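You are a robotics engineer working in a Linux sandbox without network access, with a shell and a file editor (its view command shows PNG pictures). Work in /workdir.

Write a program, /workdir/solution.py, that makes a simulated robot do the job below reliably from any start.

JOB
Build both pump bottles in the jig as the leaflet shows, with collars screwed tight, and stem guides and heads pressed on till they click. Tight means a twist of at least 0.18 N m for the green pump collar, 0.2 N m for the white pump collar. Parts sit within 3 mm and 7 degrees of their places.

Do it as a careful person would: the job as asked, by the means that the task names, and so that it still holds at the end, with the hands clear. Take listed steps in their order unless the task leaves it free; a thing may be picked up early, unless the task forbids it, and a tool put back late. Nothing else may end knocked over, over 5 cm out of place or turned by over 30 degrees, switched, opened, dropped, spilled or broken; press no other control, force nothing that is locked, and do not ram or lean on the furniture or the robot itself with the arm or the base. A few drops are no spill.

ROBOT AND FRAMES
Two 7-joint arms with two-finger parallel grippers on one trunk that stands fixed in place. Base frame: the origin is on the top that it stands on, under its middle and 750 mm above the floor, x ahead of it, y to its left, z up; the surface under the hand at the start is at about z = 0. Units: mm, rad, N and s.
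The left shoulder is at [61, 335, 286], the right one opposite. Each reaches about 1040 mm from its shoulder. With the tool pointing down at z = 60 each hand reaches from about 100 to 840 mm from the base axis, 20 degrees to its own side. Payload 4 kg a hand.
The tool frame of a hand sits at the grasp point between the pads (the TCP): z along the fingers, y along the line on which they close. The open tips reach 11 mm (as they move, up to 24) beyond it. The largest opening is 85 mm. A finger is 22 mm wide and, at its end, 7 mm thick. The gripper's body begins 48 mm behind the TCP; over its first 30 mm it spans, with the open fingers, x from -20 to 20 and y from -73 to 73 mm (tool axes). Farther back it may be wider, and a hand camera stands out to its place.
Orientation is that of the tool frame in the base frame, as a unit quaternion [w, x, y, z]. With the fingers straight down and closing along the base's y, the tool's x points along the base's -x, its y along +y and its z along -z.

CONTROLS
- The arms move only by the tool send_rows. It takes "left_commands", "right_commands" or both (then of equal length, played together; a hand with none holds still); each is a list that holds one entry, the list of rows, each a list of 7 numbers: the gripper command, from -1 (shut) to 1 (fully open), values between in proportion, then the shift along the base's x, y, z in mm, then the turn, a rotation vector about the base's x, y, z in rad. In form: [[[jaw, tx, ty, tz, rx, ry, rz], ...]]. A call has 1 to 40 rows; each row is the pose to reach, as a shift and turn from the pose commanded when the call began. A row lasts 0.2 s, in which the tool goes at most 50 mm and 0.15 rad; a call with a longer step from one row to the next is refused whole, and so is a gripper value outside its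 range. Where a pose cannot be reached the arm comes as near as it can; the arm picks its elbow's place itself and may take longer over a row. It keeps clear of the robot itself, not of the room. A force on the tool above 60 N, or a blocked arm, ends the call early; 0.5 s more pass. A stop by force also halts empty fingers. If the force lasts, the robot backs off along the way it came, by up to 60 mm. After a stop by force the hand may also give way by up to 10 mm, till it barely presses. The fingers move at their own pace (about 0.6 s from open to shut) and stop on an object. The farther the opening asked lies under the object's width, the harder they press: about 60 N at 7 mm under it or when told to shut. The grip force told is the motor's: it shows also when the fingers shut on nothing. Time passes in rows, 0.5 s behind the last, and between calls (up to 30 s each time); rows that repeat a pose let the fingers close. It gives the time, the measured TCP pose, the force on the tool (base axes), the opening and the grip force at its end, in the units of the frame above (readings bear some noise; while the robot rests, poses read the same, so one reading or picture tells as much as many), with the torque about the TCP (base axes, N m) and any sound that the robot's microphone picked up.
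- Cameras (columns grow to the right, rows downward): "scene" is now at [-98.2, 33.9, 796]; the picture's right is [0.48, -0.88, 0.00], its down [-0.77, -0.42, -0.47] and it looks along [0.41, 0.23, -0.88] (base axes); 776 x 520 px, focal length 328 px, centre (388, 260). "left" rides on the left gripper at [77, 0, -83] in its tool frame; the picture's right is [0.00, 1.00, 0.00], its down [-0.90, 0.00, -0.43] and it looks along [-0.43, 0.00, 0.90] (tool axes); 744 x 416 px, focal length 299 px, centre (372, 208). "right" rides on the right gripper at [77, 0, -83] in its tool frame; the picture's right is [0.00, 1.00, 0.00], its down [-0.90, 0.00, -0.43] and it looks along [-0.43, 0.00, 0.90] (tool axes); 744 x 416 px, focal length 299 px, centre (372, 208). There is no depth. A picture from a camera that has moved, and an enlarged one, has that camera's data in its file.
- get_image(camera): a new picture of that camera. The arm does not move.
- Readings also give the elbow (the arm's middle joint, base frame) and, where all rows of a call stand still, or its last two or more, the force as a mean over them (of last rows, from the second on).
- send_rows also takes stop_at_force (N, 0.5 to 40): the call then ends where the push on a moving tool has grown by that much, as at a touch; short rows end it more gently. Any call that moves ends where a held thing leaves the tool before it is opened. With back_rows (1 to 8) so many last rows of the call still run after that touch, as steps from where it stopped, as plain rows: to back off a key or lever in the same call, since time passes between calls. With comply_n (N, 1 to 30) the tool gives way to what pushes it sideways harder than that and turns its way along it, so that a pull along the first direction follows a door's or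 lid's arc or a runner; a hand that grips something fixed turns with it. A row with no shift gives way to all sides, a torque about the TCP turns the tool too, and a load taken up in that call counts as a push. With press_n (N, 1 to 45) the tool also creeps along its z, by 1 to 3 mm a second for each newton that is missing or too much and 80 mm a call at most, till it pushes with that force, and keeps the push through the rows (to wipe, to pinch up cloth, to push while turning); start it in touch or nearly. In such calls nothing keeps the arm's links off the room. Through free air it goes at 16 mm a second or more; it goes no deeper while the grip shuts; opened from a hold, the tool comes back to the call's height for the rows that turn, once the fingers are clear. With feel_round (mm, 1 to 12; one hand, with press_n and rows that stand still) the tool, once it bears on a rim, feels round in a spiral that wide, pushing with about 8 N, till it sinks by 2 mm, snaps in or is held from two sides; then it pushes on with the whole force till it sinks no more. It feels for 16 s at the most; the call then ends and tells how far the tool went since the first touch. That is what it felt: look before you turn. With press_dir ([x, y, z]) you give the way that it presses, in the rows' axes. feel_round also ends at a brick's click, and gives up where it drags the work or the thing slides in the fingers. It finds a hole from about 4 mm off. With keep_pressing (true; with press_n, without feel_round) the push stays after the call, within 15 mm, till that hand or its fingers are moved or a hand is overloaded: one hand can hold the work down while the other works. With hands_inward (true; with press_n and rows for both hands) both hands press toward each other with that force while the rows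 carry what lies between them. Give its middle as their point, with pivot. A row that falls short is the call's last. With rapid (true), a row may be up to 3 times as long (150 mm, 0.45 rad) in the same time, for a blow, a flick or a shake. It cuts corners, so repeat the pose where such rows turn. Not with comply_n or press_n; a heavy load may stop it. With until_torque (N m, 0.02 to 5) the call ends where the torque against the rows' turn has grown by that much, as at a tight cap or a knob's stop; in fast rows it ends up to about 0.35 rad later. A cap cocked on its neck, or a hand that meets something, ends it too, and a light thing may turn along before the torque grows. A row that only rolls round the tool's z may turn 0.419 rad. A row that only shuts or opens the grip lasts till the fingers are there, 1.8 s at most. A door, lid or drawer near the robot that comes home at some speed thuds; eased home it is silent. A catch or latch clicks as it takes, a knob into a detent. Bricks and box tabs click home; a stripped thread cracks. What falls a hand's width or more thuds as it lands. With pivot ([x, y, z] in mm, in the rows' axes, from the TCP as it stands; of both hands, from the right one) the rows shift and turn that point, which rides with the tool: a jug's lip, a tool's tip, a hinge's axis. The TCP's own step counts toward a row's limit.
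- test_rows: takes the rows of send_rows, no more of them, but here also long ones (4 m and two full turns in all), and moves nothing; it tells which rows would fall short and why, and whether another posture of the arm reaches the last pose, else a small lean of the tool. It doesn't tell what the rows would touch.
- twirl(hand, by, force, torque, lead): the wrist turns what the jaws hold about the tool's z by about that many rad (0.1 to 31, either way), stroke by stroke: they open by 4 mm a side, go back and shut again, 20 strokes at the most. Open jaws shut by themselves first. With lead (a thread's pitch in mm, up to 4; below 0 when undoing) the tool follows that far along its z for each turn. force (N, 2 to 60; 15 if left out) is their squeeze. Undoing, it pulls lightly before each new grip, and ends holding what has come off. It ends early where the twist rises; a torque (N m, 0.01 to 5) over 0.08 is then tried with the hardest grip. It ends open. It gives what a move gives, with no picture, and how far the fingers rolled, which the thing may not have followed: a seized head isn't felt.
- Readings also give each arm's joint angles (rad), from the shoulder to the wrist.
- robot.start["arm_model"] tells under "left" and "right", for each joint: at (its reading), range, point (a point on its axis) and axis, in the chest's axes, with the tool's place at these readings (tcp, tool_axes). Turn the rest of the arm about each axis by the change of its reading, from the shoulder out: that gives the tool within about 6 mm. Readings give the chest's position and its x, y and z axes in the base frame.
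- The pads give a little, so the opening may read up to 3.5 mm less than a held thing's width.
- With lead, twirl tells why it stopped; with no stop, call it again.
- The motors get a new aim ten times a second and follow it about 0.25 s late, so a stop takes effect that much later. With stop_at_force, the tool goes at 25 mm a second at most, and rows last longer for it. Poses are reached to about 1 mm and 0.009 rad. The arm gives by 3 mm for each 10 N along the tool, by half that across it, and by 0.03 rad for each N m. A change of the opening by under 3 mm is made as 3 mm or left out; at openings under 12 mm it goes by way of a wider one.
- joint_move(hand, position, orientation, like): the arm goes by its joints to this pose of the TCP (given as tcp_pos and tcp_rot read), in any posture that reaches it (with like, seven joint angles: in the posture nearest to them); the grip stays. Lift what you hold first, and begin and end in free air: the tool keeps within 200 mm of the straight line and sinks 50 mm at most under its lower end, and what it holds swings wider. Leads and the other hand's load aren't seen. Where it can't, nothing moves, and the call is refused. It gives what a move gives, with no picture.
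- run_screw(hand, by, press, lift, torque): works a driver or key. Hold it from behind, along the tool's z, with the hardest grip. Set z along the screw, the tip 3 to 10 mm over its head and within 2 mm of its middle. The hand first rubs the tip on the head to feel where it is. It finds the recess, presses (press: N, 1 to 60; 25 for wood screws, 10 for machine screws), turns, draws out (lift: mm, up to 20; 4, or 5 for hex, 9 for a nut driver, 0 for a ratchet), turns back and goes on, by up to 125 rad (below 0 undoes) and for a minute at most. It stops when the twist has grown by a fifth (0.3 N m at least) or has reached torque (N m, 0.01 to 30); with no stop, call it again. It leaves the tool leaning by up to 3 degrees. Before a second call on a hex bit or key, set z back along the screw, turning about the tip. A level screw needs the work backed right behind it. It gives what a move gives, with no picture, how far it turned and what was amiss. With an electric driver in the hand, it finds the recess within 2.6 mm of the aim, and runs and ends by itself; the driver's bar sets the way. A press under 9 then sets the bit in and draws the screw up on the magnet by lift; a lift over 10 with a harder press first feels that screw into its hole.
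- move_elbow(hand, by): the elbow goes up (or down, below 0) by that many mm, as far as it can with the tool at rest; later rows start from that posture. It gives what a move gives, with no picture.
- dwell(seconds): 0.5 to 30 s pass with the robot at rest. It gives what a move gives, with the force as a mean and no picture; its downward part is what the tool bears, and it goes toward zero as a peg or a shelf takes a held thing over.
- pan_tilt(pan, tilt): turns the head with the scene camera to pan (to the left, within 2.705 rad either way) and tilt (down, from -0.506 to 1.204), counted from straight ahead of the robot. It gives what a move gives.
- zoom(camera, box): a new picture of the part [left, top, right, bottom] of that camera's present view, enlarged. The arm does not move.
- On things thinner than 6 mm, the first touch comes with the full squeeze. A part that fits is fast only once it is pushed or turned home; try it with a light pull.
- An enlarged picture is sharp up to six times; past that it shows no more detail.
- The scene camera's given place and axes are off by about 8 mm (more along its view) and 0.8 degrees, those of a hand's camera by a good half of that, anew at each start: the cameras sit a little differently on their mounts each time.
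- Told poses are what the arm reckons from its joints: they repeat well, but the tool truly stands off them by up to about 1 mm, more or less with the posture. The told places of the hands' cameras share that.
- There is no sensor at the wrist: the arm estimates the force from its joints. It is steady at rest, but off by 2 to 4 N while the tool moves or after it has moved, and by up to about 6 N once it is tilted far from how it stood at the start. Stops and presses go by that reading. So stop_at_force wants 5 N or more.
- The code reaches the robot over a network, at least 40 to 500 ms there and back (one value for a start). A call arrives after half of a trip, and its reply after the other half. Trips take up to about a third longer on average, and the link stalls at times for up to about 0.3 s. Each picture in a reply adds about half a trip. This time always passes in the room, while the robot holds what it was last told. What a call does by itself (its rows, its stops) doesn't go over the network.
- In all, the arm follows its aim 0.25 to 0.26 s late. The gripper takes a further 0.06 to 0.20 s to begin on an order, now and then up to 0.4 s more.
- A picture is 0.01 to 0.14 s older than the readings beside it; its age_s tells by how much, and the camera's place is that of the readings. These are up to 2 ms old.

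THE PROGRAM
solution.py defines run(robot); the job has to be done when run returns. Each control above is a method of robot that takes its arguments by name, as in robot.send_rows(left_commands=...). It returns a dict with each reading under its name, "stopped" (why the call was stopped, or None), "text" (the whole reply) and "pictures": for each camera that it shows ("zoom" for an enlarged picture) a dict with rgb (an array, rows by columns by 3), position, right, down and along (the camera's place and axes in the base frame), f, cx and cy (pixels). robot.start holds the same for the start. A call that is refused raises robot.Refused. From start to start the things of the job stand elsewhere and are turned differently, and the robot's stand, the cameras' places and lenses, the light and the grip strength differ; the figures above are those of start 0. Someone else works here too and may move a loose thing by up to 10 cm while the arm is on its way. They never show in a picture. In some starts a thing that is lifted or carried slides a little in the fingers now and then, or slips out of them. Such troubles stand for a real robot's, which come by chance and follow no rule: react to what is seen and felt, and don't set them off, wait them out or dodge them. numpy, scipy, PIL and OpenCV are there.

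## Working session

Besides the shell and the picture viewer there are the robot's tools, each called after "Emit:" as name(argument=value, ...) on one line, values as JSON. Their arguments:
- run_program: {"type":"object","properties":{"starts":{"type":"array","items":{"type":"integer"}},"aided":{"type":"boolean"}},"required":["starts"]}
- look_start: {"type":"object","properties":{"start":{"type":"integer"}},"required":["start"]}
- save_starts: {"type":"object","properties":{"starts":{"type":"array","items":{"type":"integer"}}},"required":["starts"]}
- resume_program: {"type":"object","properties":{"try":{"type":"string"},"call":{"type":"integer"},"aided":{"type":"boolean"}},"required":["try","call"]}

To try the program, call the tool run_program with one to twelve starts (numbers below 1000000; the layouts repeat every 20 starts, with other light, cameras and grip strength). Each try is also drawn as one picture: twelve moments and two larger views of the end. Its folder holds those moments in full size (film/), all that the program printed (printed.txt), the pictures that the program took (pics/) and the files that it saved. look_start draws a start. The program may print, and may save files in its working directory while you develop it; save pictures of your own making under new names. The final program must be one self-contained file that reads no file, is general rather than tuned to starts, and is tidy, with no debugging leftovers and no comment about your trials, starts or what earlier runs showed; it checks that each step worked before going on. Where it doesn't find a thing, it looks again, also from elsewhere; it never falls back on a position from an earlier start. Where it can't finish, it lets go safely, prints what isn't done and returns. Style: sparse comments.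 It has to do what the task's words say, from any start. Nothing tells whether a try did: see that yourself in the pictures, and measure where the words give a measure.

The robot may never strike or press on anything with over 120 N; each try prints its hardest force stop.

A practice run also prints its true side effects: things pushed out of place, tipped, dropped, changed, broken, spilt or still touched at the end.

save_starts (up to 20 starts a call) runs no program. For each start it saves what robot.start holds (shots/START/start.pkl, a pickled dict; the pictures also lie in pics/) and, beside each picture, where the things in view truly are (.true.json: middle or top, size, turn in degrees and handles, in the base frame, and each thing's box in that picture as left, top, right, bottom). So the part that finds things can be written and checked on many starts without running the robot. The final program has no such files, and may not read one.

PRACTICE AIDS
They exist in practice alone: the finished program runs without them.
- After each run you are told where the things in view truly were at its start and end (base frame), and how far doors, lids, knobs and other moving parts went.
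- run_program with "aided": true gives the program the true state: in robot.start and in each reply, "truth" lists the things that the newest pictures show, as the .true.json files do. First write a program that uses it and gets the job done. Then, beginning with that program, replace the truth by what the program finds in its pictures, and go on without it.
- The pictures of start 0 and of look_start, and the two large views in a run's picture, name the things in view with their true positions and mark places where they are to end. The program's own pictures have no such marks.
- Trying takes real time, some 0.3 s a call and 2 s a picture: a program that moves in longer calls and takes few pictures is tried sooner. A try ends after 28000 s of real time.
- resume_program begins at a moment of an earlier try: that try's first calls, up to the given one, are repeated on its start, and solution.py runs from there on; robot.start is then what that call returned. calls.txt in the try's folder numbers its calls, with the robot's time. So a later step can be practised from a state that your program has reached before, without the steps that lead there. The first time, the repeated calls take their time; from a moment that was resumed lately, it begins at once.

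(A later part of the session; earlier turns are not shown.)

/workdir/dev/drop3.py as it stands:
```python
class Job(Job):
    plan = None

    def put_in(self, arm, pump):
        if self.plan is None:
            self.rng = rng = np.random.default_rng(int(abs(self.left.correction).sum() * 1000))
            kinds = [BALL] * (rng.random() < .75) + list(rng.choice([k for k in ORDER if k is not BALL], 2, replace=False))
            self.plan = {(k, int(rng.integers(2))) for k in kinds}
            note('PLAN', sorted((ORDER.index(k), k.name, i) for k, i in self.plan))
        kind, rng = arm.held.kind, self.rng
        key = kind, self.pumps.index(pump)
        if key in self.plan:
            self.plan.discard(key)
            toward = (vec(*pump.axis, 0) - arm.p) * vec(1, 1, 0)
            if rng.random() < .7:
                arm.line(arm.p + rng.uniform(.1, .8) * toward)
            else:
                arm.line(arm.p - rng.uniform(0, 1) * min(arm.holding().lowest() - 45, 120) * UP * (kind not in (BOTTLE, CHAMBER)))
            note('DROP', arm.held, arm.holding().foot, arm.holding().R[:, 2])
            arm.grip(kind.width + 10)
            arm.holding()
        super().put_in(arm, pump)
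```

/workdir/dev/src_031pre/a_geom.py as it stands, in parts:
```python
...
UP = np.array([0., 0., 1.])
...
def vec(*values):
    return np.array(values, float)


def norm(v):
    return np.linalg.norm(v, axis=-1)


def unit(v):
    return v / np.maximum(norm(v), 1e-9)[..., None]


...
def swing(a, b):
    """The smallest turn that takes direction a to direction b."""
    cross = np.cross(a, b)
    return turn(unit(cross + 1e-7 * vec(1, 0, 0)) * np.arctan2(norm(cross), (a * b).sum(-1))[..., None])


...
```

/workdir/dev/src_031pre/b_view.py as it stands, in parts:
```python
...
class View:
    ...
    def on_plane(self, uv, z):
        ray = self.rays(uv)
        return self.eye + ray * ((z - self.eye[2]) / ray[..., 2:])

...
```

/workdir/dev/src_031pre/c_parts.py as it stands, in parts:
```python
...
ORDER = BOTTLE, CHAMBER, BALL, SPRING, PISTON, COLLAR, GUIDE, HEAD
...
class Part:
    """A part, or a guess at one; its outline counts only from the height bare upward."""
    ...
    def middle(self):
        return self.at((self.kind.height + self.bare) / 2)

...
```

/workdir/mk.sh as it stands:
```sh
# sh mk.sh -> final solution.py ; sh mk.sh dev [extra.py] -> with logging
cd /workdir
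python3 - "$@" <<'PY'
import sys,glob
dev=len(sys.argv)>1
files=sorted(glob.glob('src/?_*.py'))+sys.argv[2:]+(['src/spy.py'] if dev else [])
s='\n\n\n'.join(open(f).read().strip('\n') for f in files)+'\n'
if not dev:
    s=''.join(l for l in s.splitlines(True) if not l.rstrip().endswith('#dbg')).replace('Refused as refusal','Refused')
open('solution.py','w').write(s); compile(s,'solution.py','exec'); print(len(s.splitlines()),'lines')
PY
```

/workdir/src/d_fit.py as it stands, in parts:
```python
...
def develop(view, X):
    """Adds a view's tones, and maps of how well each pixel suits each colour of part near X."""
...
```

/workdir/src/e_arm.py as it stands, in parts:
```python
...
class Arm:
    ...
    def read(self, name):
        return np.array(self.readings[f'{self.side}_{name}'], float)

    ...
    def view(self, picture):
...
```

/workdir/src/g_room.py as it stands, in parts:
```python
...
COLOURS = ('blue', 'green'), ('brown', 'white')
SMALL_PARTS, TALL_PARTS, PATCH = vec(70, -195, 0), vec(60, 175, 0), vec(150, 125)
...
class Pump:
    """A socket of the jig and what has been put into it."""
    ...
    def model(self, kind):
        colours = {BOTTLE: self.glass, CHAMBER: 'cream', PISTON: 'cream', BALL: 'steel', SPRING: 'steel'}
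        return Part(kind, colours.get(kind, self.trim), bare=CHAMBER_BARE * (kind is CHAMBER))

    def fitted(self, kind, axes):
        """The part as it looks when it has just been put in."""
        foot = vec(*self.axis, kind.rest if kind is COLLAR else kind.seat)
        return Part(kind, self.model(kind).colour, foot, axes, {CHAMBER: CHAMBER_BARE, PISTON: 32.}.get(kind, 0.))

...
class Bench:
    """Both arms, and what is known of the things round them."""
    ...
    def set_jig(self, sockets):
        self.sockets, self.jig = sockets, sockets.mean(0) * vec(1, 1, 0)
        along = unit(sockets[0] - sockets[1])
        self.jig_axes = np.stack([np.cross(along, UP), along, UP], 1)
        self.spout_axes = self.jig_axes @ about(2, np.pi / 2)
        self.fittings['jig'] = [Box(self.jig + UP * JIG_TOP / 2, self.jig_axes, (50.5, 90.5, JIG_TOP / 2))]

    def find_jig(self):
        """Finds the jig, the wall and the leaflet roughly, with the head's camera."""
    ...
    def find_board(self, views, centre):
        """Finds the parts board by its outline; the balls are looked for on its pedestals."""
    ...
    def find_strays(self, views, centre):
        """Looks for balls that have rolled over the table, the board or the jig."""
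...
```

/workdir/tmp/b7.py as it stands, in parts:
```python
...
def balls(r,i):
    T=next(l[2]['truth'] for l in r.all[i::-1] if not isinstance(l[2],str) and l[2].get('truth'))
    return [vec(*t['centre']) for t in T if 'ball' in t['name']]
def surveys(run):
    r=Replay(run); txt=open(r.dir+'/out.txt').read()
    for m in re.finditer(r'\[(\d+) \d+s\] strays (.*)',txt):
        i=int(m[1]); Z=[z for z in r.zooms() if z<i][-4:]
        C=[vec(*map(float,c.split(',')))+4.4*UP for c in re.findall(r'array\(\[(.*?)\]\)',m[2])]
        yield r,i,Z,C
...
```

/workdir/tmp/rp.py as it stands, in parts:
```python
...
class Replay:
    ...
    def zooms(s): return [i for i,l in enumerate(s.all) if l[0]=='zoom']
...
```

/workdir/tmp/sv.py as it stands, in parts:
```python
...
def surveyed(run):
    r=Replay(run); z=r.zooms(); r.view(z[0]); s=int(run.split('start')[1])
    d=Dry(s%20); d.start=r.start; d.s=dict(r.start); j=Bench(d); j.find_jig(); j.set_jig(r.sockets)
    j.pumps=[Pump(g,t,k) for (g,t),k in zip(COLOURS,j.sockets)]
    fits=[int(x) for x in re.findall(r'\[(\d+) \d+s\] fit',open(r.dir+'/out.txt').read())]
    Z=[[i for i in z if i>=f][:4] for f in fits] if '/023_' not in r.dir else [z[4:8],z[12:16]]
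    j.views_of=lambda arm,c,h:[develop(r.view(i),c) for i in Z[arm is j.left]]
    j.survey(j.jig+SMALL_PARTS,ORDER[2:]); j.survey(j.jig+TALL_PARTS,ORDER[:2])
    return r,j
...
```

```bash
cd /workdir && cat /tmp/bash_jobs.1000/b56409697988/stdout | tail -12 | cut -c1-420; cat > tmp/b11.py <<'E'
from tmp.b7 import *
import tmp.rp as m
from tmp.sim import Dry
for run in sys.argv[1:]:
    for r,i,Z,C in surveys(run):
        m.note=lambda *a:None
        V=[r.view(z) for z in Z]; s=int(run[-3:])
        c=np.mean([v.on_plane(vec(v.width/2,v.height/2),70) for v in V],0); V=[develop(v,c) for v in V]
        d=Dry(s%20); d.start=r.start; d.s=dict(r.start); j=Bench(d); j.find_jig(); j.set_jig(r.sockets)
        j.pumps=[Pump(g,t,k) for (g,t),k in zip(COLOURS,j.sockets)]
        for p in j.pumps:
            for k in ORDER[:2]: p.parts[k]=p.fitted(k,np.eye(3))
        txt=open(r.dir+'/out.txt').read()
        f=[int(x) for x in re.findall(r'\[(\d+) \d+s\] fit',txt)][0]
        V0=[develop(r.view(z),j.jig+SMALL_PARTS) for z in [z for z in r.zooms() if z>=f][:4]]; j.find_board(V0,j.jig+SMALL_PARTS)
        for x in re.finditer(r'\[(\d+) \d+s\] found (?:(\w+) )?(\w+) \[(.*?)\] \[(.*?)\]',txt):
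            k=KINDS[x[3]]
            if int(x[1])<60 and ORDER.index(k)>2: j.loose.append(Part(k,x[2] or j.pumps[0].model(k).colour,vec(*map(float,x[4].split())),swing(UP,unit(vec(*map(float,x[5].split()))))))
        j.admit=lambda found:print(run[-3:],i,' '.join('%.2f%s'%(p.score,'T%.0f'%min(norm(p.middle()-b) for b in B) if any(norm(p.middle()-b)<12 for b in B) else p.foot.round().astype(int) if p.score>.4 else '') for p in found[:3]),'true',[b.round().astype(int).tolist() for b in np.unique(np.round(B),axis=0) if abs(b[2]-17)>1] if B else '',flush=True)
        B=[b for z in Z for b in balls(r,z) if b[2]<40]
        j.find_strays(V,c)
E
(OMP_NUM_THREADS=1 python3 -m tmp.b11 031_start{240,244,249} > tmp/o1.txt 2>&1 & OMP_NUM_THREADS=1 python3 -m tmp.b11 031_start{255,257,259,251} >tmp/o2.txt 2>&1; wait); cat tmp/o1.txt tmp/o2.txt
```

```text
100 tidied 8 | boR 2.4 s0.3 | boR 2.0 s0.8 | chR 2.0 s0.5 | chR 2.7 s0.8 | baR 3.9 | baR 3.2 | spL 3.6 s0.3 | spR 0.8 | piL 2.5 s0.5 | piR 0.8 | coR 8.2 | coR 0.3 | guR 3.1 s0.2 | guR 2.3 s0.2 | heR 2.7 s0.2 | heR 0.3 91
121 tidied 0 | boL 1.2 | boL 0.4 | chL 1.1 | chL 0.9 | baL 3.3 | baR 3.8 | spR 0.6 | spR 4.4 s1.6 | piR 0.2 | piR 0.2 | coR 1.4 s0.3 ASIDE[237. -90.] | coR 1.1 s0.2 | coR 0.2 | guR 1.5 s0.2 | guR 0.9 | heL 1.7 | heL 1.1n 62
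143 tidied 4 | boL 1.6 s0.3 | boL 1.0 s0.2 | chL 3.1 | chL 2.0 | baR 4.5 | baR 3.3 | spR 0.9 s0.3 | spL 6.0 s1.1 | piR 1.4 s0.3 | piR 0.3 | coL 1.6 s0.2 | coL 0.9 s0.2 | guR 2.2 s0.2 | guR 1.0 | heL 2.0 | heL 1.3 75
105 tidied 7 | boR 2.4 s0.8 | boR 1.3 s0.5 | chR 1.5 s0.3 | chL 1.4 | baL 3.2 | baL 3.3 | spL 0.3 | spL 0.3 | piL 0.3 | piL 0.1 | coL 1.5 s0.2 | coL 0.5 | guL 1.1 | guL 1.0 | heL 0.9 | heL 0.5 80
106 tidied 5 | boR 2.0 s0.5 | boL 1.0 | chL 1.0 | chL 0.9 | baL 3.4 | baR 3.9 | spR 0.2 | spR 4.5 s1.3 | piR 0.2 | piL 3.9 s1.1 | coL 1.5 s0.3 ASIDE[378. -90.] | coL 0.5 | coL 0.2 | guL 1.1 | guL 1.0 | heL 0.7 | heL 0.5 62
9 guR 4.3 s0.3 ASIDE[218. -70.] | tidied 9 | boR 1.3 s0.5 | boL 1.2 | chL 1.1 | chL 1.0 | baL 3.2 | baR 3.8 | spR 0.1 | spR 0.2 | piR 0.1 | piR 0.3 | coR 0.3 | coR 0.2 | guR 1.6 s0.2 | guR 1.0 | heR 2.9 | heR 0.3 77
128 coR 1.8 ASIDE[438. 210.] | tidied 22 | boR 1.2 s0.5 | boL 1.6 s0.3 | chL 1.1 | chL 1.1 | baL 3.2 | baR 3.8 | spR 0.2 | spR 7.8 s1.6n | piR 0.2 | piR 4.4 s1.1 | coR 0.3 | coR 1.5 s0.3 ASIDE[218. -90.] | coR 1.0 s0.2 | guR 1.1 | guR 1.0 | heR 0.6 | heR 0.6 85
150 SHOVEr 3.7 [-1. -0.  0.  0.  0. -1.] | tidied 23 | boL 1.1 | boL 0.5 | chL 1.1 | chL 1.0 | baL 3.9 | baR 3.9 | spR 0.9 s0.3 | spL 4.3 s1.1 | piL 0.3 | piR 5.6 s1.3 | coL 1.1 | coL 1.4 ASIDE[238. -40.] | coL 0.4 | guL 1.1 | guL 1.8 s0.3 ASIDE[338. -40.] | guL 1.2 | heL 0.7 | heL 3.0 82
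111 coR 2.7 s0.2 ASIDE[218. -70.] | guR 2.0 ASIDE[438. 230.] | tidied 4 | boR 1.3 s0.5 | boL 1.0 | chL 1.1 | chL 0.9 | baL 3.2 | baR 3.8 | spR 0.2 | spR 3.4 s1.3 | piR 0.2 | piR 0.2 | coR 2.6 s0.2 | coR 0.9 s0.2 | guR 2.2 s0.5 ASIDE[338. -90.] | guR 2.0 s0.2 | guR 1.4 s0.2 | heR 0.4 | heR 0.3 77
132 tidied 12 | boR 2.4 s0.5 | boL 1.8 s0.3 | chL 2.3 s0.3 | chL 3.0 | baR 4.5 | baR 3.2 | spL 3.2 s0.3 | spR 6.0 s1.3 | piL 2.4 s0.5 | piR 0.8 | coR 7.3 | coR 0.3 | guL 6.5 s0.2 | guR 1.6 | heR 5.4 s0.2 | heR 1.2 ASIDE[378. -70.] | heR 0.9 s0.2 79
117 coL 2.3 ASIDE[438. 210.] | tidied 2 | boL 0.8 | boL 1.3 s0.5 | chL 1.1 | chL 1.4 s0.3 | baL 3.6 | baR 3.8 | spR 0.2 | spR 0.2 | piR 0.2 | piR 0.2 | coR 0.4 | coR 0.2 | guR 1.0 | guR 0.9 | heR 0.5 | heR 0.3 72
15 tidied 8 | boL 1.6 s0.3 | boL 0.7 | chL 1.1 | chL 0.9 | baL 3.2 | baR 3.8 | spR 0.2 | spR 0.4 | piR 0.2 | piR 0.3 | coR 2.2 | coR 0.7 | guR 1.0 | guR 1.8 s0.3 ASIDE[437. 209.] | guR 0.9 | heR 1.7 | heR 1.7 s0.2 77
240 153 0.99T1 0.24 0.22 true [[403, 178, 5]]
240 193 1.00T2 0.26 0.22 true [[403, 178, 5]]
240 213 0.52[402 109   0] 0.27 0.26 true 
240 223 0.22 0.21 0.21 true 
240 239 0.98T2 0.31 0.24 true [[403, 178, 5]]
240 251 1.00T2 0.25 0.23 true [[403, 178, 5]]
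240 263 0.99T2 0.20 0.20 true [[403, 178, 5]]
244 337 0.36 0.29 0.21 true [[520, 23, 5]]
244 357 0.14 0.13 0.11 true [[520, 23, 5]]
244 373 0.25 0.18 0.17 true [[520, 23, 5]]
244 391 0.21 0.20 0.15 true [[520, 23, 5]]
249 162 0.48[157  90   0] 0.16 0.15 true [[-308, 591, -745]]
249 209 0.30 0.22 0.22 true [[-308, 591, -745]]
249 229 0.24 0.24 0.22 true [[-308, 591, -745]]
249 245 0.24 0.23 0.20 true [[-308, 591, -745]]
249 258 0.30 0.27 0.25 true [[-308, 591, -745]]
249 287 0.31 0.29 0.25 true [[-308, 591, -745]]
255 173 0.71T2 0.69T10 0.25 true [[323, 213, 37]]
255 214 1.00T1 0.36 0.25 true [[323, 213, 37]]
255 232 0.34 0.27 0.26 true [[323, 213, 37]]
255 252 0.27 0.26 0.21 true [[323, 213, 37]]
255 262 0.30 0.29 0.26 true [[323, 213, 37]]
255 278 0.23 0.22 0.19 true [[323, 213, 37]]
255 288 0.26 0.26 0.22 true [[323, 213, 37]]
257 543 0.24 0.19 0.18 true [[285, -25, 5]]
257 575 0.27 0.21 0.17 true [[285, -25, 5]]
257 615 0.73[272 -59   0] 0.64T12 0.24 true [[285, -25, 5]]
259 187 0.45[155  87   0] 0.33 0.26 true [[548, 87, 5]]
259 218 1.00T1 0.36 0.31 true [[548, 87, 5]]
251 199 0.91T1 0.20 0.20 true [[255, 100, 11]]
```

```bash
cd /workdir && rm -rf dev/src_032 && cp -r src dev/src_032 && sh mk.sh dev dev/drop3.py
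```

```text
2320 lines
```

Emit:
run_program(starts=[260,261,262,263,264,265,266,267,268,269,270,271], aided=true)

```text
start 260: the program ran to its end; ended at 1233 s after 491 calls; force stops 0; side effects: none; picture: runs/032_start260/film.png
truly, at the start (base frame, mm): empty blue bottle middle [312.0, 334.0, 61.0], turned 77.0 degrees; pump chamber middle [323.0, 485.0, 78.0], turned 0.0 degrees; pump spring middle [273.0, 36.0, 21.0], turned 19.0 degrees; pump piston middle [216.0, 50.0, 33.0], turned 152.0 degrees; pump chamber middle [323.0, 415.0, 78.0], turned 0.0 degrees; pump spring middle [226.0, -14.0, 15.0], turned -84.0 degrees; pump piston middle [131.0, 119.0, 33.0], turned -24.0 degrees; green pump collar middle [312.0, -25.0, 9.0], turned 109.0 degrees; green stem guide middle [306.0, 98.0, 12.0], turned 3.0 degrees; green spout head middle [348.0, 52.0, 23.0], turned -87.0 degrees; white pump collar middle [266.0, 96.0, 15.0], turned 3.0 degrees; white stem guide middle [215.0, 110.0, 12.0], turned 175.0 degrees; white spout head middle [345.0, 112.0, 23.0], turned -87.0 degrees; pump leaflet middle [504.0, 186.0, 133.0], turned -87.0 degrees; chamber board middle [248.0, 450.0, 64.0], turned -90.0 degrees; pump parts board middle [247.0, 70.0, 10.0], turned -87.0 degrees
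truly, at the end (base frame, mm): empty blue bottle middle [178.0, 297.0, 69.0], turned 106.0 degrees; pump chamber middle [178.0, 203.0, 80.0], turned 45.0 degrees; pump spring middle [273.0, 36.0, 21.0], turned 19.0 degrees; pump piston middle [216.0, 50.0, 33.0], turned 152.0 degrees; empty brown bottle middle [178.0, 203.0, 69.0], turned 145.0 degrees; pump chamber middle [178.0, 298.0, 80.0], turned 30.0 degrees; pump spring middle [226.0, -14.0, 15.0], turned -84.0 degrees; pump piston middle [131.0, 119.0, 33.0], turned -24.0 degrees; green pump collar middle [312.0, -25.0, 9.0], turned 109.0 degrees; green stem guide middle [306.0, 98.0, 12.0], turned 2.0 degrees; green spout head middle [348.0, 52.0, 23.0], turned -88.0 degrees; white pump collar middle [266.0, 96.0, 15.0], turned 3.0 degrees; white stem guide middle [215.0, 111.0, 12.0], turned 175.0 degrees; white spout head middle [346.0, 112.0, 23.0], turned -88.0 degrees
truly, parts that move: black spray button slides from 0 (shut) to 6 (open) mm: -0 at the start, -0 to -0 on the way, -0 at the end; pink spray button slides from 0 (shut) to 6 (open) mm: -0 at the start, -0 to -0 on the way, -0 at the end; green pump head slides from 0 (shut) to 11 (open) mm: -0 at the start, -0 to -0 on the way, -0 at the end; green pump swivel turns from 0 (shut) to 90 (open) degrees: 0 at the start, 0 to 0 on the way, 0 at the end
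Not done on the brown bottle: ball, spring, piston, collar, guide, head, tightening the collar.
[492 1233s] cpu 154

start 261: the program ran to its end; ended at 1965 s after 910 calls; force stops 0; side effects: none; picture: runs/032_start261/film.png
truly, at the start (base frame, mm): empty blue bottle middle [323.0, 394.0, 67.0], turned -155.0 degrees; pump chamber middle [438.0, 467.0, 78.0], turned -3.0 degrees; valve ball middle [240.0, 88.0, 17.0], turned -1.0 degrees; pump spring middle [280.0, 28.0, 21.0], turned -1.0 degrees; pump piston middle [363.0, 4.0, 33.0], turned 42.0 degrees; empty brown bottle middle [354.0, 500.0, 67.0], turned 81.0 degrees; pump chamber middle [435.0, 397.0, 78.0], turned -3.0 degrees; valve ball middle [240.0, 28.0, 17.0], turned -1.0 degrees; pump spring middle [320.0, -15.0, 7.0], turned 179.0 degrees; pump piston middle [346.0, 48.0, 33.0], turned -108.0 degrees; green pump collar middle [260.0, -10.0, 13.0], turned -82.0 degrees; green stem guide middle [255.0, 122.0, 12.0], turned 11.0 degrees; green spout head middle [433.0, -32.0, 11.0], turned 42.0 degrees; white pump collar middle [360.0, 87.0, 15.0], turned -1.0 degrees; white stem guide middle [400.0, 27.0, 12.0], turned -1.0 degrees; white spout head middle [429.0, 115.0, 17.0], turned -167.0 degrees
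truly, at the end (base frame, mm): empty blue bottle middle [279.0, 297.0, 69.0], turned -170.0 degrees; pump chamber middle [279.0, 202.0, 79.0], turned -19.0 degrees; empty brown bottle middle [279.0, 203.0, 69.0], turned 154.0 degrees; pump chamber middle [279.0, 297.0, 79.0], turned -2.0 degrees; pump piston middle [279.0, 297.0, 140.0], turned -135.0 degrees; green pump collar middle [279.0, 297.0, 124.0], turned 52.0 degrees; green stem guide middle [279.0, 297.0, 140.0], turned 86.0 degrees; green spout head middle [279.0, 309.0, 170.0], turned -90.0 degrees; white pump collar middle [279.0, 203.0, 124.0], turned 149.0 degrees; white stem guide middle [279.0, 202.0, 140.0], turned -70.0 degrees; white spout head middle [279.0, 215.0, 170.0], turned -90.0 degrees
Both pumps are built.
[911 1965s] cpu 230

start 262: the program ran to its end; ended at 1474 s after 708 calls; force stops 1, the hardest at 60 N; side effects: none; picture: runs/032_start262/film.png
truly, at the start (base frame, mm): empty blue bottle middle [233.0, 429.0, 67.0], turned -110.0 degrees; pump chamber middle [427.0, 471.0, 78.0], turned -11.0 degrees; valve ball middle [252.0, 85.0, 17.0], turned 0.0 degrees; pump spring middle [240.0, 145.0, 7.0], turned 0.0 degrees; pump piston middle [451.0, -24.0, 27.0], turned -95.0 degrees; empty brown bottle middle [376.0, 510.0, 67.0], turned 167.0 degrees; pump chamber middle [414.0, 403.0, 78.0], turned -11.0 degrees; valve ball middle [252.0, 25.0, 17.0], turned 0.0 degrees; pump spring middle [234.0, -15.0, 15.0], turned -153.0 degrees; pump piston middle [332.0, 25.0, 35.0], turned 0.0 degrees; green pump collar middle [372.0, 25.0, 15.0], turned 0.0 degrees; green stem guide middle [421.0, 39.0, 12.0], turned -15.0 degrees; green spout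 head middle [365.0, -25.0, 11.0], turned 157.0 degrees; white pump collar middle [370.0, 129.0, 14.0], turned -23.0 degrees; white stem guide middle [304.0, 96.0, 12.0], turned 142.0 degrees; white spout head middle [452.0, 97.0, 23.0], turned -90.0 degrees
truly, at the end (base frame, mm): empty blue bottle middle [279.0, 298.0, 69.0], turned -171.0 degrees; pump chamber middle [279.0, 298.0, 79.0], turned -48.0 degrees; empty brown bottle middle [278.0, 204.0, 69.0], turned 134.0 degrees; pump chamber middle [279.0, 204.0, 79.0], turned -80.0 degrees; green pump collar middle [279.0, 298.0, 124.0], turned 146.0 degrees; green stem guide middle [279.0, 298.0, 140.0], turned -44.0 degrees; green spout head middle [279.0, 311.0, 170.0], turned -90.0 degrees; white pump collar middle [278.0, 204.0, 124.0], turned 138.0 degrees; white stem guide middle [279.0, 204.0, 140.0], turned 157.0 degrees; white spout head middle [279.0, 216.0, 170.0], turned -89.0 degrees
Both pumps are built.
[709 1474s] cpu 171

start 263: the program ran to its end; ended at 1224 s after 639 calls; force stops 0; side effects: none; picture: runs/032_start263/film.png
truly, at the start (base frame, mm): empty blue bottle middle [405.0, 377.0, 61.0], turned -163.0 degrees; pump chamber middle [373.0, 535.0, 78.0], turned 0.0 degrees; pump spring middle [236.0, 187.0, 7.0], turned 0.0 degrees; pump piston middle [360.0, 101.0, 33.0], turned 83.0 degrees; empty brown bottle middle [257.0, 508.0, 67.0], turned 17.0 degrees; pump chamber middle [373.0, 465.0, 78.0], turned 0.0 degrees; pump spring middle [261.0, 113.0, 21.0], turned 76.0 degrees; pump piston middle [189.0, 39.0, 27.0], turned 24.0 degrees; green pump collar middle [322.0, 75.0, 15.0], turned 0.0 degrees; green stem guide middle [362.0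, 135.0, 12.0], turned 0.0 degrees; green spout head middle [238.0, 14.0, 11.0], turned 95.0 degrees; white pump collar middle [322.0, 135.0, 15.0], turned 0.0 degrees; white stem guide middle [326.0, 33.0, 6.0], turned -82.0 degrees; white spout head middle [404.0, 168.0, 11.0], turned 89.0 degrees; chamber board middle [298.0, 500.0, 64.0], turned -90.0 degrees; pump parts board middle [302.0, 110.0, 10.0], turned -90.0 degrees
truly, at the end (base frame, mm): empty blue bottle middle [230.0, 346.0, 69.0], turned -131.0 degrees; pump chamber middle [230.0, 346.0, 79.0], turned 48.0 degrees; pump piston middle [230.0, 346.0, 140.0], turned 77.0 degrees; empty brown bottle middle [229.0, 252.0, 69.0], turned -30.0 degrees; pump chamber middle [229.0, 252.0, 79.0], turned 45.0 degrees; green pump collar middle [230.0, 346.0, 124.0], turned 136.0 degrees; green stem guide middle [230.0, 346.0, 140.0], turned 0.0 degrees; green spout head middle [230.0, 358.0, 170.0], turned -90.0 degrees; white pump collar middle [229.0, 252.0, 124.0], turned 131.0 degrees; white stem guide middle [229.0, 252.0, 140.0], turned -83.0 degrees; white spout head middle [229.0, 265.0, 170.0], turned -90.0 degrees
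truly, parts that move: black spray button slides from 0 (shut) to 6 (open) mm: -0 at the start, -0 to -0 on the way, -0 at the end; green pump head slides from 0 (shut) to 11 (open) mm: -0 at the start, -0 to -0 on the way, -0 at the end
Both pumps are built.
[640 1224s] cpu 161

start 264: the program ran to its end; ended at 807 s after 344 calls; force stops 0; side effects: none; picture: runs/032_start264/film.png
truly, at the start (base frame, mm): empty blue bottle middle [230.0, 406.0, 67.0], turned -128.0 degrees; pump chamber middle [406.0, 486.0, 78.0], turned 2.0 degrees; valve ball middle [252.0, 85.0, 17.0], turned 0.0 degrees; pump spring middle [327.0, 49.0, 21.0], turned -125.0 degrees; pump piston middle [344.0, -21.0, 27.0], turned 175.0 degrees; empty brown bottle middle [338.0, 513.0, 67.0], turned 85.0 degrees; pump chamber middle [409.0, 417.0, 78.0], turned 2.0 degrees; valve ball middle [252.0, 25.0, 17.0], turned 0.0 degrees; pump spring middle [395.0, 38.0, 21.0], turned -92.0 degrees; pump piston middle [249.0, 115.0, 33.0], turned -92.0 degrees; green pump collar middle [300.0, 129.0, 13.0], turned -173.0 degrees; green stem guide middle [371.0, 114.0, 12.0], turned 86.0 degrees; green spout head middle [452.0, 37.0, 23.0], turned -90.0 degrees; white pump collar middle [308.0, -7.0, 14.0], turned 2.0 degrees; white stem guide middle [395.0, -18.0, 6.0], turned 32.0 degrees; white spout head middle [452.0, 97.0, 23.0], turned -90.0 degrees
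truly, at the end (base frame, mm): empty blue bottle middle [278.0, 298.0, 69.0], turned 67.0 degrees; pump chamber middle [278.0, 204.0, 80.0], turned -12.0 degrees; pump spring middle [327.0, 49.0, 21.0], turned -125.0 degrees; pump piston middle [344.0, -21.0, 27.0], turned 175.0 degrees; empty brown bottle middle [278.0, 204.0, 69.0], turned 44.0 degrees; pump chamber middle [278.0, 297.0, 80.0], turned -13.0 degrees; pump spring middle [395.0, 38.0, 21.0], turned -92.0 degrees; pump piston middle [249.0, 115.0, 33.0], turned -92.0 degrees; green pump collar middle [438.0, 210.0, 9.0], turned -172.0 degrees; green stem guide middle [371.0, 114.0, 12.0], turned 86.0 degrees; green spout head middle [452.0, 37.0, 23.0], turned -90.0 degrees; white pump collar middle [308.0, -7.0, 14.0], turned 2.0 degrees; white stem guide middle [395.0, -18.0, 6.0], turned 32.0 degrees; white spout head middle [453.0, 97.0, 23.0], turned -90.0 degrees
Not done on the brown bottle: ball, spring, piston, collar, guide, head, tightening the collar.
[345 807s] cpu 119

start 265: the program ran to its end; ended at 888 s after 377 calls; force stops 0; side effects: none; picture: runs/032_start265/film.png
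truly, at the start (base frame, mm): empty blue bottle middle [169.0, 313.0, 65.0], turned 175.0 degrees; pump chamber middle [365.0, 385.0, 78.0], turned 5.0 degrees; pump spring middle [237.0, -114.0, 15.0], turned 134.0 degrees; pump piston middle [221.0, -31.0, 33.0], turned 98.0 degrees; empty brown bottle middle [207.0, 398.0, 67.0], turned 91.0 degrees; pump chamber middle [371.0, 315.0, 78.0], turned 5.0 degrees; pump spring middle [244.0, 20.0, 21.0], turned 53.0 degrees; pump piston middle [257.0, -27.0, 33.0], turned 29.0 degrees; green pump collar middle [397.0, -122.0, 9.0], turned -145.0 degrees; green stem guide middle [357.0, -10.0, 12.0], turned -4.0 degrees; green spout head middle [393.0, -61.0, 23.0], turned -94.0 degrees; white pump collar middle [317.0, -8.0, 15.0], turned -4.0 degrees; white stem guide middle [310.0, -46.0, 12.0], turned -94.0 degrees; white spout head middle [397.0, -1.0, 23.0], turned -94.0 degrees; dust cap middle [655.0, 451.0, 108.0], turned -82.0 degrees; white spray button middle [655.0, 451.0, 109.0], slid to -0.0 (shut 0.0, open 6.0)
truly, at the end (base frame, mm): empty blue bottle middle [228.0, 198.0, 69.0], turned -179.0 degrees; pump chamber middle [343.0, 120.0, 9.0], turned 108.0 degrees; pump spring middle [237.0, -114.0, 15.0], turned 134.0 degrees; pump piston middle [221.0, -31.0, 33.0], turned 98.0 degrees; empty brown bottle middle [210.0, 131.0, 64.0], turned 91.0 degrees; pump chamber middle [229.0, 198.0, 80.0], turned 48.0 degrees; pump spring middle [244.0, 20.0, 21.0], turned 53.0 degrees; pump piston middle [257.0, -27.0, 33.0], turned 29.0 degrees; green pump collar middle [397.0, -122.0, 9.0], turned -145.0 degrees; green stem guide middle [357.0, -10.0, 12.0], turned -4.0 degrees; green spout head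 middle [393.0, -61.0, 23.0], turned -94.0 degrees; white pump collar middle [317.0, -8.0, 15.0], turned -4.0 degrees; white stem guide middle [310.0, -46.0, 12.0], turned -94.0 degrees; white spout head middle [397.0, -1.0, 23.0], turned -94.0 degrees
truly, parts that move: white spray button slides from 0 (shut) to 6 (open) mm: -0 at the start, -0 to -0 on the way, -0 at the end; black spray button slides from 0 (shut) to 6 (open) mm: -0 at the start, -0 to -0 on the way, -0 at the end
[376 883s]    TEXT send_rows ['heard: thud']
[378 888s] cpu 98

start 266: the program ran to its end; ended at 795 s after 331 calls; force stops 0; side effects: white pump ball on the floor; picture: runs/032_start266/film.png
truly, at the start (base frame, mm): empty blue bottle middle [221.0, 449.0, 65.0], turned -163.0 degrees; pump chamber middle [423.0, 485.0, 78.0], turned 0.0 degrees; valve ball middle [252.0, 85.0, 17.0], turned 0.0 degrees; pump spring middle [440.0, -21.0, 7.0], turned 179.0 degrees; pump piston middle [280.0, 144.0, 21.0], turned -73.0 degrees; empty brown bottle middle [328.0, 487.0, 67.0], turned 0.0 degrees; pump chamber middle [423.0, 415.0, 78.0], turned 0.0 degrees; valve ball middle [252.0, 25.0, 17.0], turned 0.0 degrees; pump spring middle [232.0, 59.0, 21.0], turned 165.0 degrees; pump piston middle [308.0, 27.0, 33.0], turned -21.0 degrees; green pump collar middle [361.0, -8.0, 14.0], turned 43.0 degrees; green stem guide middle [412.0, 85.0, 12.0], turned 0.0 degrees; green spout head middle [452.0, 37.0, 23.0], turned -90.0 degrees; white pump collar middle [372.0, 85.0, 15.0], turned 0.0 degrees; white stem guide middle [412.0, 25.0, 12.0], turned 0.0 degrees; white spout head middle [452.0, 97.0, 23.0], turned -90.0 degrees
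truly, at the end (base frame, mm): empty blue bottle middle [279.0, 298.0, 69.0], turned -163.0 degrees; pump chamber middle [278.0, 203.0, 80.0], turned -33.0 degrees; pump spring middle [440.0, -21.0, 7.0], turned 179.0 degrees; pump piston middle [280.0, 144.0, 21.0], turned -73.0 degrees; empty brown bottle middle [278.0, 202.0, 69.0], turned -120.0 degrees; pump chamber middle [279.0, 298.0, 80.0], turned -30.0 degrees; pump spring middle [232.0, 59.0, 21.0], turned 165.0 degrees; pump piston middle [308.0, 27.0, 33.0], turned -21.0 degrees; green pump collar middle [361.0, -8.0, 14.0], turned 43.0 degrees; green stem guide middle [412.0, 85.0, 12.0], turned 0.0 degrees; green spout head middle [452.0, 37.0, 23.0], turned -90.0 degrees; white pump collar middle [372.0, 85.0, 15.0], turned 0.0 degrees; white stem guide middle [412.0, 25.0, 12.0], turned 0.0 degrees; white spout head middle [452.0, 97.0, 23.0], turned -90.0 degrees
Not done on the brown bottle: ball, spring, piston, collar, guide, head, tightening the collar.
[332 795s] cpu 113

start 267: the program ran to its end; ended at 1978 s after 1091 calls; force stops 0; side effects: none; picture: runs/032_start267/film.png
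truly, at the start (base frame, mm): empty blue bottle middle [199.0, 401.0, 67.0], turned -79.0 degrees; pump chamber middle [374.0, 478.0, 78.0], turned -6.0 degrees; pump spring middle [268.0, 10.0, 21.0], turned 40.0 degrees; pump piston middle [303.0, 28.0, 33.0], turned 111.0 degrees; empty brown bottle middle [245.0, 495.0, 67.0], turned 82.0 degrees; pump chamber middle [367.0, 408.0, 78.0], turned -6.0 degrees; pump spring middle [307.0, -19.0, 7.0], turned -177.0 degrees; pump piston middle [276.0, 118.0, 33.0], turned 178.0 degrees; green pump collar middle [204.0, -25.0, 9.0], turned -62.0 degrees; green stem guide middle [282.0, 84.0, 12.0], turned 2.0 degrees; green spout head middle [402.0, 37.0, 23.0], turned -90.0 degrees; white pump collar middle [322.0, 85.0, 15.0], turned 0.0 degrees; white stem guide middle [346.0, -7.0, 10.0], turned -92.0 degrees; white spout head middle [242.0, 91.0, 17.0], turned 89.0 degrees; chamber board middle [296.0, 451.0, 64.0], turned -96.0 degrees; green pump head middle [704.0, 450.0, 160.0], slid to -0.0 (shut 0.0, open 11.0)
truly, at the end (base frame, mm): empty blue bottle middle [228.0, 297.0, 69.0], turned -80.0 degrees; pump chamber middle [229.0, 297.0, 79.0], turned 52.0 degrees; pump piston middle [226.0, 203.0, 141.0], turned 112.0 degrees; empty brown bottle middle [227.0, 203.0, 69.0], turned -4.0 degrees; pump chamber middle [226.0, 203.0, 80.0], turned -35.0 degrees; pump piston middle [229.0, 297.0, 140.0], turned 143.0 degrees; green pump collar middle [228.0, 297.0, 124.0], turned -4.0 degrees; green stem guide middle [282.0, 84.0, 12.0], turned 2.0 degrees; green spout head middle [402.0, 37.0, 23.0], turned -90.0 degrees; white pump collar middle [368.0, -90.0, 9.0], turned -169.0 degrees; white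 stem guide middle [286.0, -57.0, 6.0], turned -2.0 degrees; white spout head middle [242.0, 91.0, 17.0], turned 89.0 degrees
truly, parts that move: green pump head slides from 0 (shut) to 11 (open) mm: -0 at the start, -0 to -0 on the way, -0 at the end; black spray button slides from 0 (shut) to 6 (open) mm: -0 at the start, -0 to -0 on the way, -0 at the end
[1089 1972s]    set down white collar [367.99 -89.77   9.43] [367.91 -90.03   4.06] [0. 0. 1.]
[1092 1978s] cpu 178

start 268: the program ran to its end; ended at 919 s after 347 calls; force stops 0; side effects: none; picture: runs/032_start268/film.png
truly, at the start (base frame, mm): empty blue bottle middle [220.0, 433.0, 64.0], turned -176.0 degrees; pump chamber middle [423.0, 485.0, 78.0], turned 0.0 degrees; valve ball middle [252.0, 85.0, 17.0], turned 0.0 degrees; pump spring middle [369.0, -18.0, 15.0], turned 59.0 degrees; pump piston middle [285.0, 144.0, 21.0], turned 114.0 degrees; empty brown bottle middle [346.0, 495.0, 67.0], turned 102.0 degrees; pump chamber middle [423.0, 415.0, 78.0], turned 0.0 degrees; valve ball middle [252.0, 25.0, 17.0], turned 0.0 degrees; pump spring middle [322.0, 138.0, 7.0], turned 5.0 degrees; pump piston middle [332.0, 25.0, 35.0], turned 0.0 degrees; green pump collar middle [380.0, 128.0, 14.0], turned 21.0 degrees; green stem guide middle [317.0, -19.0, 6.0], turned 40.0 degrees; green spout head middle [446.0, -30.0, 11.0], turned 101.0 degrees; white pump collar middle [236.0, -11.0, 13.0], turned -104.0 degrees; white stem guide middle [331.0, 65.0, 12.0], turned -175.0 degrees; white spout head middle [420.0, 47.0, 17.0], turned -49.0 degrees
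truly, at the end (base frame, mm): empty blue bottle middle [278.0, 298.0, 69.0], turned 169.0 degrees; pump chamber middle [278.0, 297.0, 80.0], turned -19.0 degrees; valve ball middle [263.0, 137.0, 5.0], turned 0.0 degrees; pump spring middle [369.0, -18.0, 15.0], turned 59.0 degrees; pump piston middle [285.0, 143.0, 21.0], turned 42.0 degrees; empty brown bottle middle [277.0, 203.0, 69.0], turned 94.0 degrees; pump chamber middle [278.0, 204.0, 80.0], turned 127.0 degrees; pump spring middle [322.0, 138.0, 7.0], turned 5.0 degrees; pump piston middle [332.0, 25.0, 35.0], turned 0.0 degrees; green pump collar middle [438.0, 210.0, 9.0], turned 6.0 degrees; green stem guide middle [317.0, -19.0, 6.0], turned 40.0 degrees; green spout head middle [446.0, -30.0, 11.0], turned 101.0 degrees; white pump collar middle [236.0, -11.0, 13.0], turned -104.0 degrees; white stem guide middle [331.0, 65.0, 12.0], turned -175.0 degrees; white spout head middle [420.0, 47.0, 17.0], turned -49.0 degrees
Not done on the brown bottle: ball, spring, piston, collar, guide, head, tightening the collar.
[348 919s] cpu 175

start 269: the program ran to its end; ended at 1699 s after 836 calls; force stops 0; side effects: none; picture: runs/032_start269/film.png
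truly, at the start (base frame, mm): empty blue bottle middle [247.0, 389.0, 67.0], turned 93.0 degrees; pump chamber middle [429.0, 489.0, 78.0], turned 1.0 degrees; valve ball middle [252.0, 85.0, 17.0], turned 0.0 degrees; pump spring middle [413.0, 74.0, 21.0], turned -19.0 degrees; pump piston middle [360.0, 127.0, 27.0], turned -153.0 degrees; empty brown bottle middle [279.0, 469.0, 67.0], turned -12.0 degrees; pump chamber middle [430.0, 419.0, 78.0], turned 1.0 degrees; valve ball middle [252.0, 25.0, 17.0], turned 0.0 degrees; pump spring middle [231.0, 59.0, 21.0], turned -47.0 degrees; pump piston middle [273.0, -13.0, 27.0], turned 150.0 degrees; green pump collar middle [372.0, 25.0, 15.0], turned 0.0 degrees; green stem guide middle [294.0, 126.0, 11.0], turned 167.0 degrees; green spout head middle [311.0, 36.0, 17.0], turned -1.0 degrees; white pump collar middle [372.0, 85.0, 15.0], turned 0.0 degrees; white stem guide middle [351.0, -26.0, 6.0], turned -101.0 degrees; white spout head middle [452.0, 97.0, 23.0], turned -90.0 degrees
truly, at the end (base frame, mm): empty blue bottle middle [278.0, 297.0, 69.0], turned 84.0 degrees; pump chamber middle [278.0, 202.0, 79.0], turned -15.0 degrees; valve ball middle [278.0, 202.0, 89.0], turned 11.0 degrees; pump spring middle [278.0, 297.0, 104.0], turned -8.0 degrees; pump piston middle [278.0, 297.0, 140.0], turned -149.0 degrees; empty brown bottle middle [278.0, 203.0, 69.0], turned -58.0 degrees; pump chamber middle [278.0, 297.0, 79.0], turned -27.0 degrees; valve ball middle [278.0, 297.0, 89.0], turned 2.0 degrees; pump spring middle [279.0, 203.0, 104.0], turned -19.0 degrees; pump piston middle [279.0, 202.0, 140.0], turned -143.0 degrees; green pump collar middle [278.0, 297.0, 124.0], turned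 -145.0 degrees; green stem guide middle [278.0, 297.0, 140.0], turned 144.0 degrees; green spout head middle [278.0, 309.0, 170.0], turned -90.0 degrees; white pump collar middle [278.0, 203.0, 124.0], turned 122.0 degrees; white stem guide middle [278.0, 202.0, 140.0], turned -115.0 degrees; white spout head middle [278.0, 215.0, 170.0], turned -89.0 degrees
Both pumps are built.
[837 1699s] cpu 287

start 270: the program ran to its end; ended at 488 s after 140 calls; force stops 0; side effects: none; picture: runs/032_start270/film.png
truly, at the start (base frame, mm): empty blue bottle middle [354.0, 446.0, 67.0], turned 164.0 degrees; pump chamber middle [430.0, 528.0, 78.0], turned 3.0 degrees; valve ball middle [252.0, 135.0, 17.0], turned 0.0 degrees; pump spring middle [261.0, 25.0, 15.0], turned 98.0 degrees; pump piston middle [370.0, 167.0, 33.0], turned -31.0 degrees; empty brown bottle middle [335.0, 525.0, 67.0], turned 3.0 degrees; pump chamber middle [434.0, 458.0, 78.0], turned 3.0 degrees; valve ball middle [252.0, 75.0, 17.0], turned 0.0 degrees; pump spring middle [404.0, 190.0, 7.0], turned 0.0 degrees; pump piston middle [271.0, 184.0, 6.0], turned 109.0 degrees; green pump collar middle [434.0, 27.0, 9.0], turned -86.0 degrees; green stem guide middle [412.0, 135.0, 12.0], turned 0.0 degrees; green spout head middle [452.0, 87.0, 23.0], turned -90.0 degrees; white pump collar middle [322.0, 35.0, 12.0], turned -168.0 degrees; white stem guide middle [379.0, 41.0, 10.0], turned -34.0 degrees; white spout head middle [325.0, 92.0, 17.0], turned -20.0 degrees
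truly, at the end (base frame, mm): empty blue bottle middle [354.0, 446.0, 67.0], turned 166.0 degrees; pump chamber middle [430.0, 528.0, 78.0], turned 3.0 degrees; pump spring middle [261.0, 25.0, 15.0], turned 98.0 degrees; pump piston middle [370.0, 167.0, 33.0], turned -31.0 degrees; empty brown bottle middle [335.0, 525.0, 67.0], turned 3.0 degrees; pump chamber middle [434.0, 458.0, 78.0], turned 3.0 degrees; pump spring middle [404.0, 190.0, 7.0], turned 0.0 degrees; pump piston middle [203.0, 157.0, 6.0], turned 174.0 degrees; green pump collar middle [434.0, 27.0, 9.0], turned -86.0 degrees; green stem guide middle [412.0, 135.0, 12.0], turned 0.0 degrees; green spout head middle [452.0, 87.0, 23.0], turned -90.0 degrees; white pump collar middle [322.0, 35.0, 12.0], turned -168.0 degrees; white stem guide middle [379.0, 41.0, 10.0], turned -34.0 degrees; white spout head middle [325.0, 92.0, 17.0], turned -20.0 degrees
Not done on the brown bottle: bottle, chamber, ball, spring, piston, collar, guide, head, tightening the collar.
[141 488s] cpu 132

start 271: the program ran to its end; ended at 1742 s after 771 calls; force stops 0; side effects: none; picture: runs/032_start271/film.png
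truly, at the start (base frame, mm): empty blue bottle middle [243.0, 440.0, 67.0], turned 150.0 degrees; pump chamber middle [408.0, 491.0, 78.0], turned 3.0 degrees; valve ball middle [252.0, 85.0, 17.0], turned 0.0 degrees; pump spring middle [286.0, -12.0, 15.0], turned 102.0 degrees; pump piston middle [388.0, 0.0, 33.0], turned 147.0 degrees; empty brown bottle middle [340.0, 497.0, 67.0], turned 131.0 degrees; pump chamber middle [411.0, 421.0, 78.0], turned 3.0 degrees; valve ball middle [252.0, 25.0, 17.0], turned 0.0 degrees; pump spring middle [405.0, 139.0, 7.0], turned -1.0 degrees; pump piston middle [447.0, -25.0, 27.0], turned 7.0 degrees; green pump collar middle [302.0, 44.0, 15.0], turned -76.0 degrees; green stem guide middle [347.0, -6.0, 11.0], turned -168.0 degrees; green spout head middle [452.0, 37.0, 23.0], turned -90.0 degrees; white pump collar middle [294.0, 129.0, 13.0], turned -9.0 degrees; white stem guide middle [354.0, 127.0, 10.0], turned -87.0 degrees; white spout head middle [452.0, 97.0, 23.0], turned -90.0 degrees
truly, at the end (base frame, mm): empty blue bottle middle [278.0, 297.0, 69.0], turned 164.0 degrees; pump chamber middle [278.0, 204.0, 80.0], turned 45.0 degrees; pump piston middle [278.0, 296.0, 140.0], turned -151.0 degrees; empty brown bottle middle [278.0, 204.0, 69.0], turned 126.0 degrees; pump chamber middle [278.0, 297.0, 79.0], turned 15.0 degrees; pump spring middle [279.0, 203.0, 105.0], turned -124.0 degrees; pump piston middle [278.0, 204.0, 141.0], turned -9.0 degrees; green pump collar middle [278.0, 297.0, 124.0], turned 71.0 degrees; green stem guide middle [347.0, -5.0, 11.0], turned -168.0 degrees; green spout head middle [453.0, 37.0, 23.0], turned -90.0 degrees; white pump collar middle [418.0,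 251.0, 9.0], turned -21.0 degrees; white stem guide middle [357.0, -90.0, 6.0], turned -39.0 degrees; white spout head middle [453.0, 97.0, 23.0], turned -90.0 degrees
Not done on the brown bottle: collar, guide, head, tightening the collar.
[772 1742s] cpu 335
```

```bash
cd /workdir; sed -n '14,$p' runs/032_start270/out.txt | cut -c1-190
```

```text
[19 54s] found piston [369.44 166.96   6.01] [-0.  0.  1.] 0.87
[19 54s] found white collar [321.39  36.65   4.33] [-0.   -0.25  0.97] 0.75
[19 54s] found white guide [379.09  41.31   3.61] [-0.03 -0.24  0.97] 0.75
[19 54s] found spring [260.37  24.76  -0.49] [ 0. -0.  1.] 0.97
[19 54s] found spring [403.35 205.4    6.8 ] [-0. -1. -0.] 0.74
[22 95s] cal left [331.12 180.7  169.97] [-0.43  0.33 -0.01  1.98 -0.07  1.03  2.73] True
[24 99s] cal left [338.27 354.86 167.03] [ 0.78  0.52 -0.98  2.    0.41  1.15  2.73] True
[27 107s] cal left [239.48 386.08 171.7 ] [ 0.87 -0.03 -0.17  2.44 -0.32  0.83  0.91] True
[29 115s] cal left [223.66 180.37 169.96] [-0.82 -0.05 -0.17  2.46  0.29  0.67 -1.2 ] True
[29 115s] fit [277.86 346.73 277.7  252.73] [ 0.88  1.22 -2.67  0.06 -0.26  0.39] [ 0.    0.01 -0.13] 0.067
[37 135s] found chamber [430.11 527.67  15.01] [-0. -0.  1.] 0.87
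[37 135s] found chamber [434.04 457.76  15.  ] [-0. -0.  1.] 0.85
[37 135s] found brown bottle [335.31 524.85   6.02] [-0.  0.  1.] 0.76
[37 135s] found blue bottle [353.53 444.59   6.06] [0. 0. 1.] 0.47
[37 135s] shove piston 3.699044924269635 right [[-1. -0.  0.]
 [ 0.  0. -1.]]
[52 211s] found piston [205.81 183.03   9.71] [-0.14 -0.98 -0.12] 0.94
[59 243s] take blue bottle left cost 1.1 slant 0.00 37.0 [353.9  444.98   6.06] [ 0.4   0.4  -0.01 -0.    0.   -0.  ] 0.53
[62 250s]    gap 23.8 46.6 [-0.07 -0.12 69.54]
[64 254s] PLAN [(0, 'bottle', 0), (2, 'ball', 1), (4, 'piston', 1)]
[65 255s] DROP blue bottle [353.91 444.63 159.36] [0. 0. 1.]
[66 257s]    TEXT send_rows ['heard: thud']
the blue bottle is not between the fingers
[66 257s] TROUBLE 
Stopped: the blue bottle cannot be found.
Not done on the blue bottle: bottle, chamber, ball, spring, piston, collar, guide, head, tightening the collar.
Not done on the brown bottle: bottle, chamber, ball, spring, piston, collar, guide, head, tightening the collar.
[141 488s] cpu 132
```

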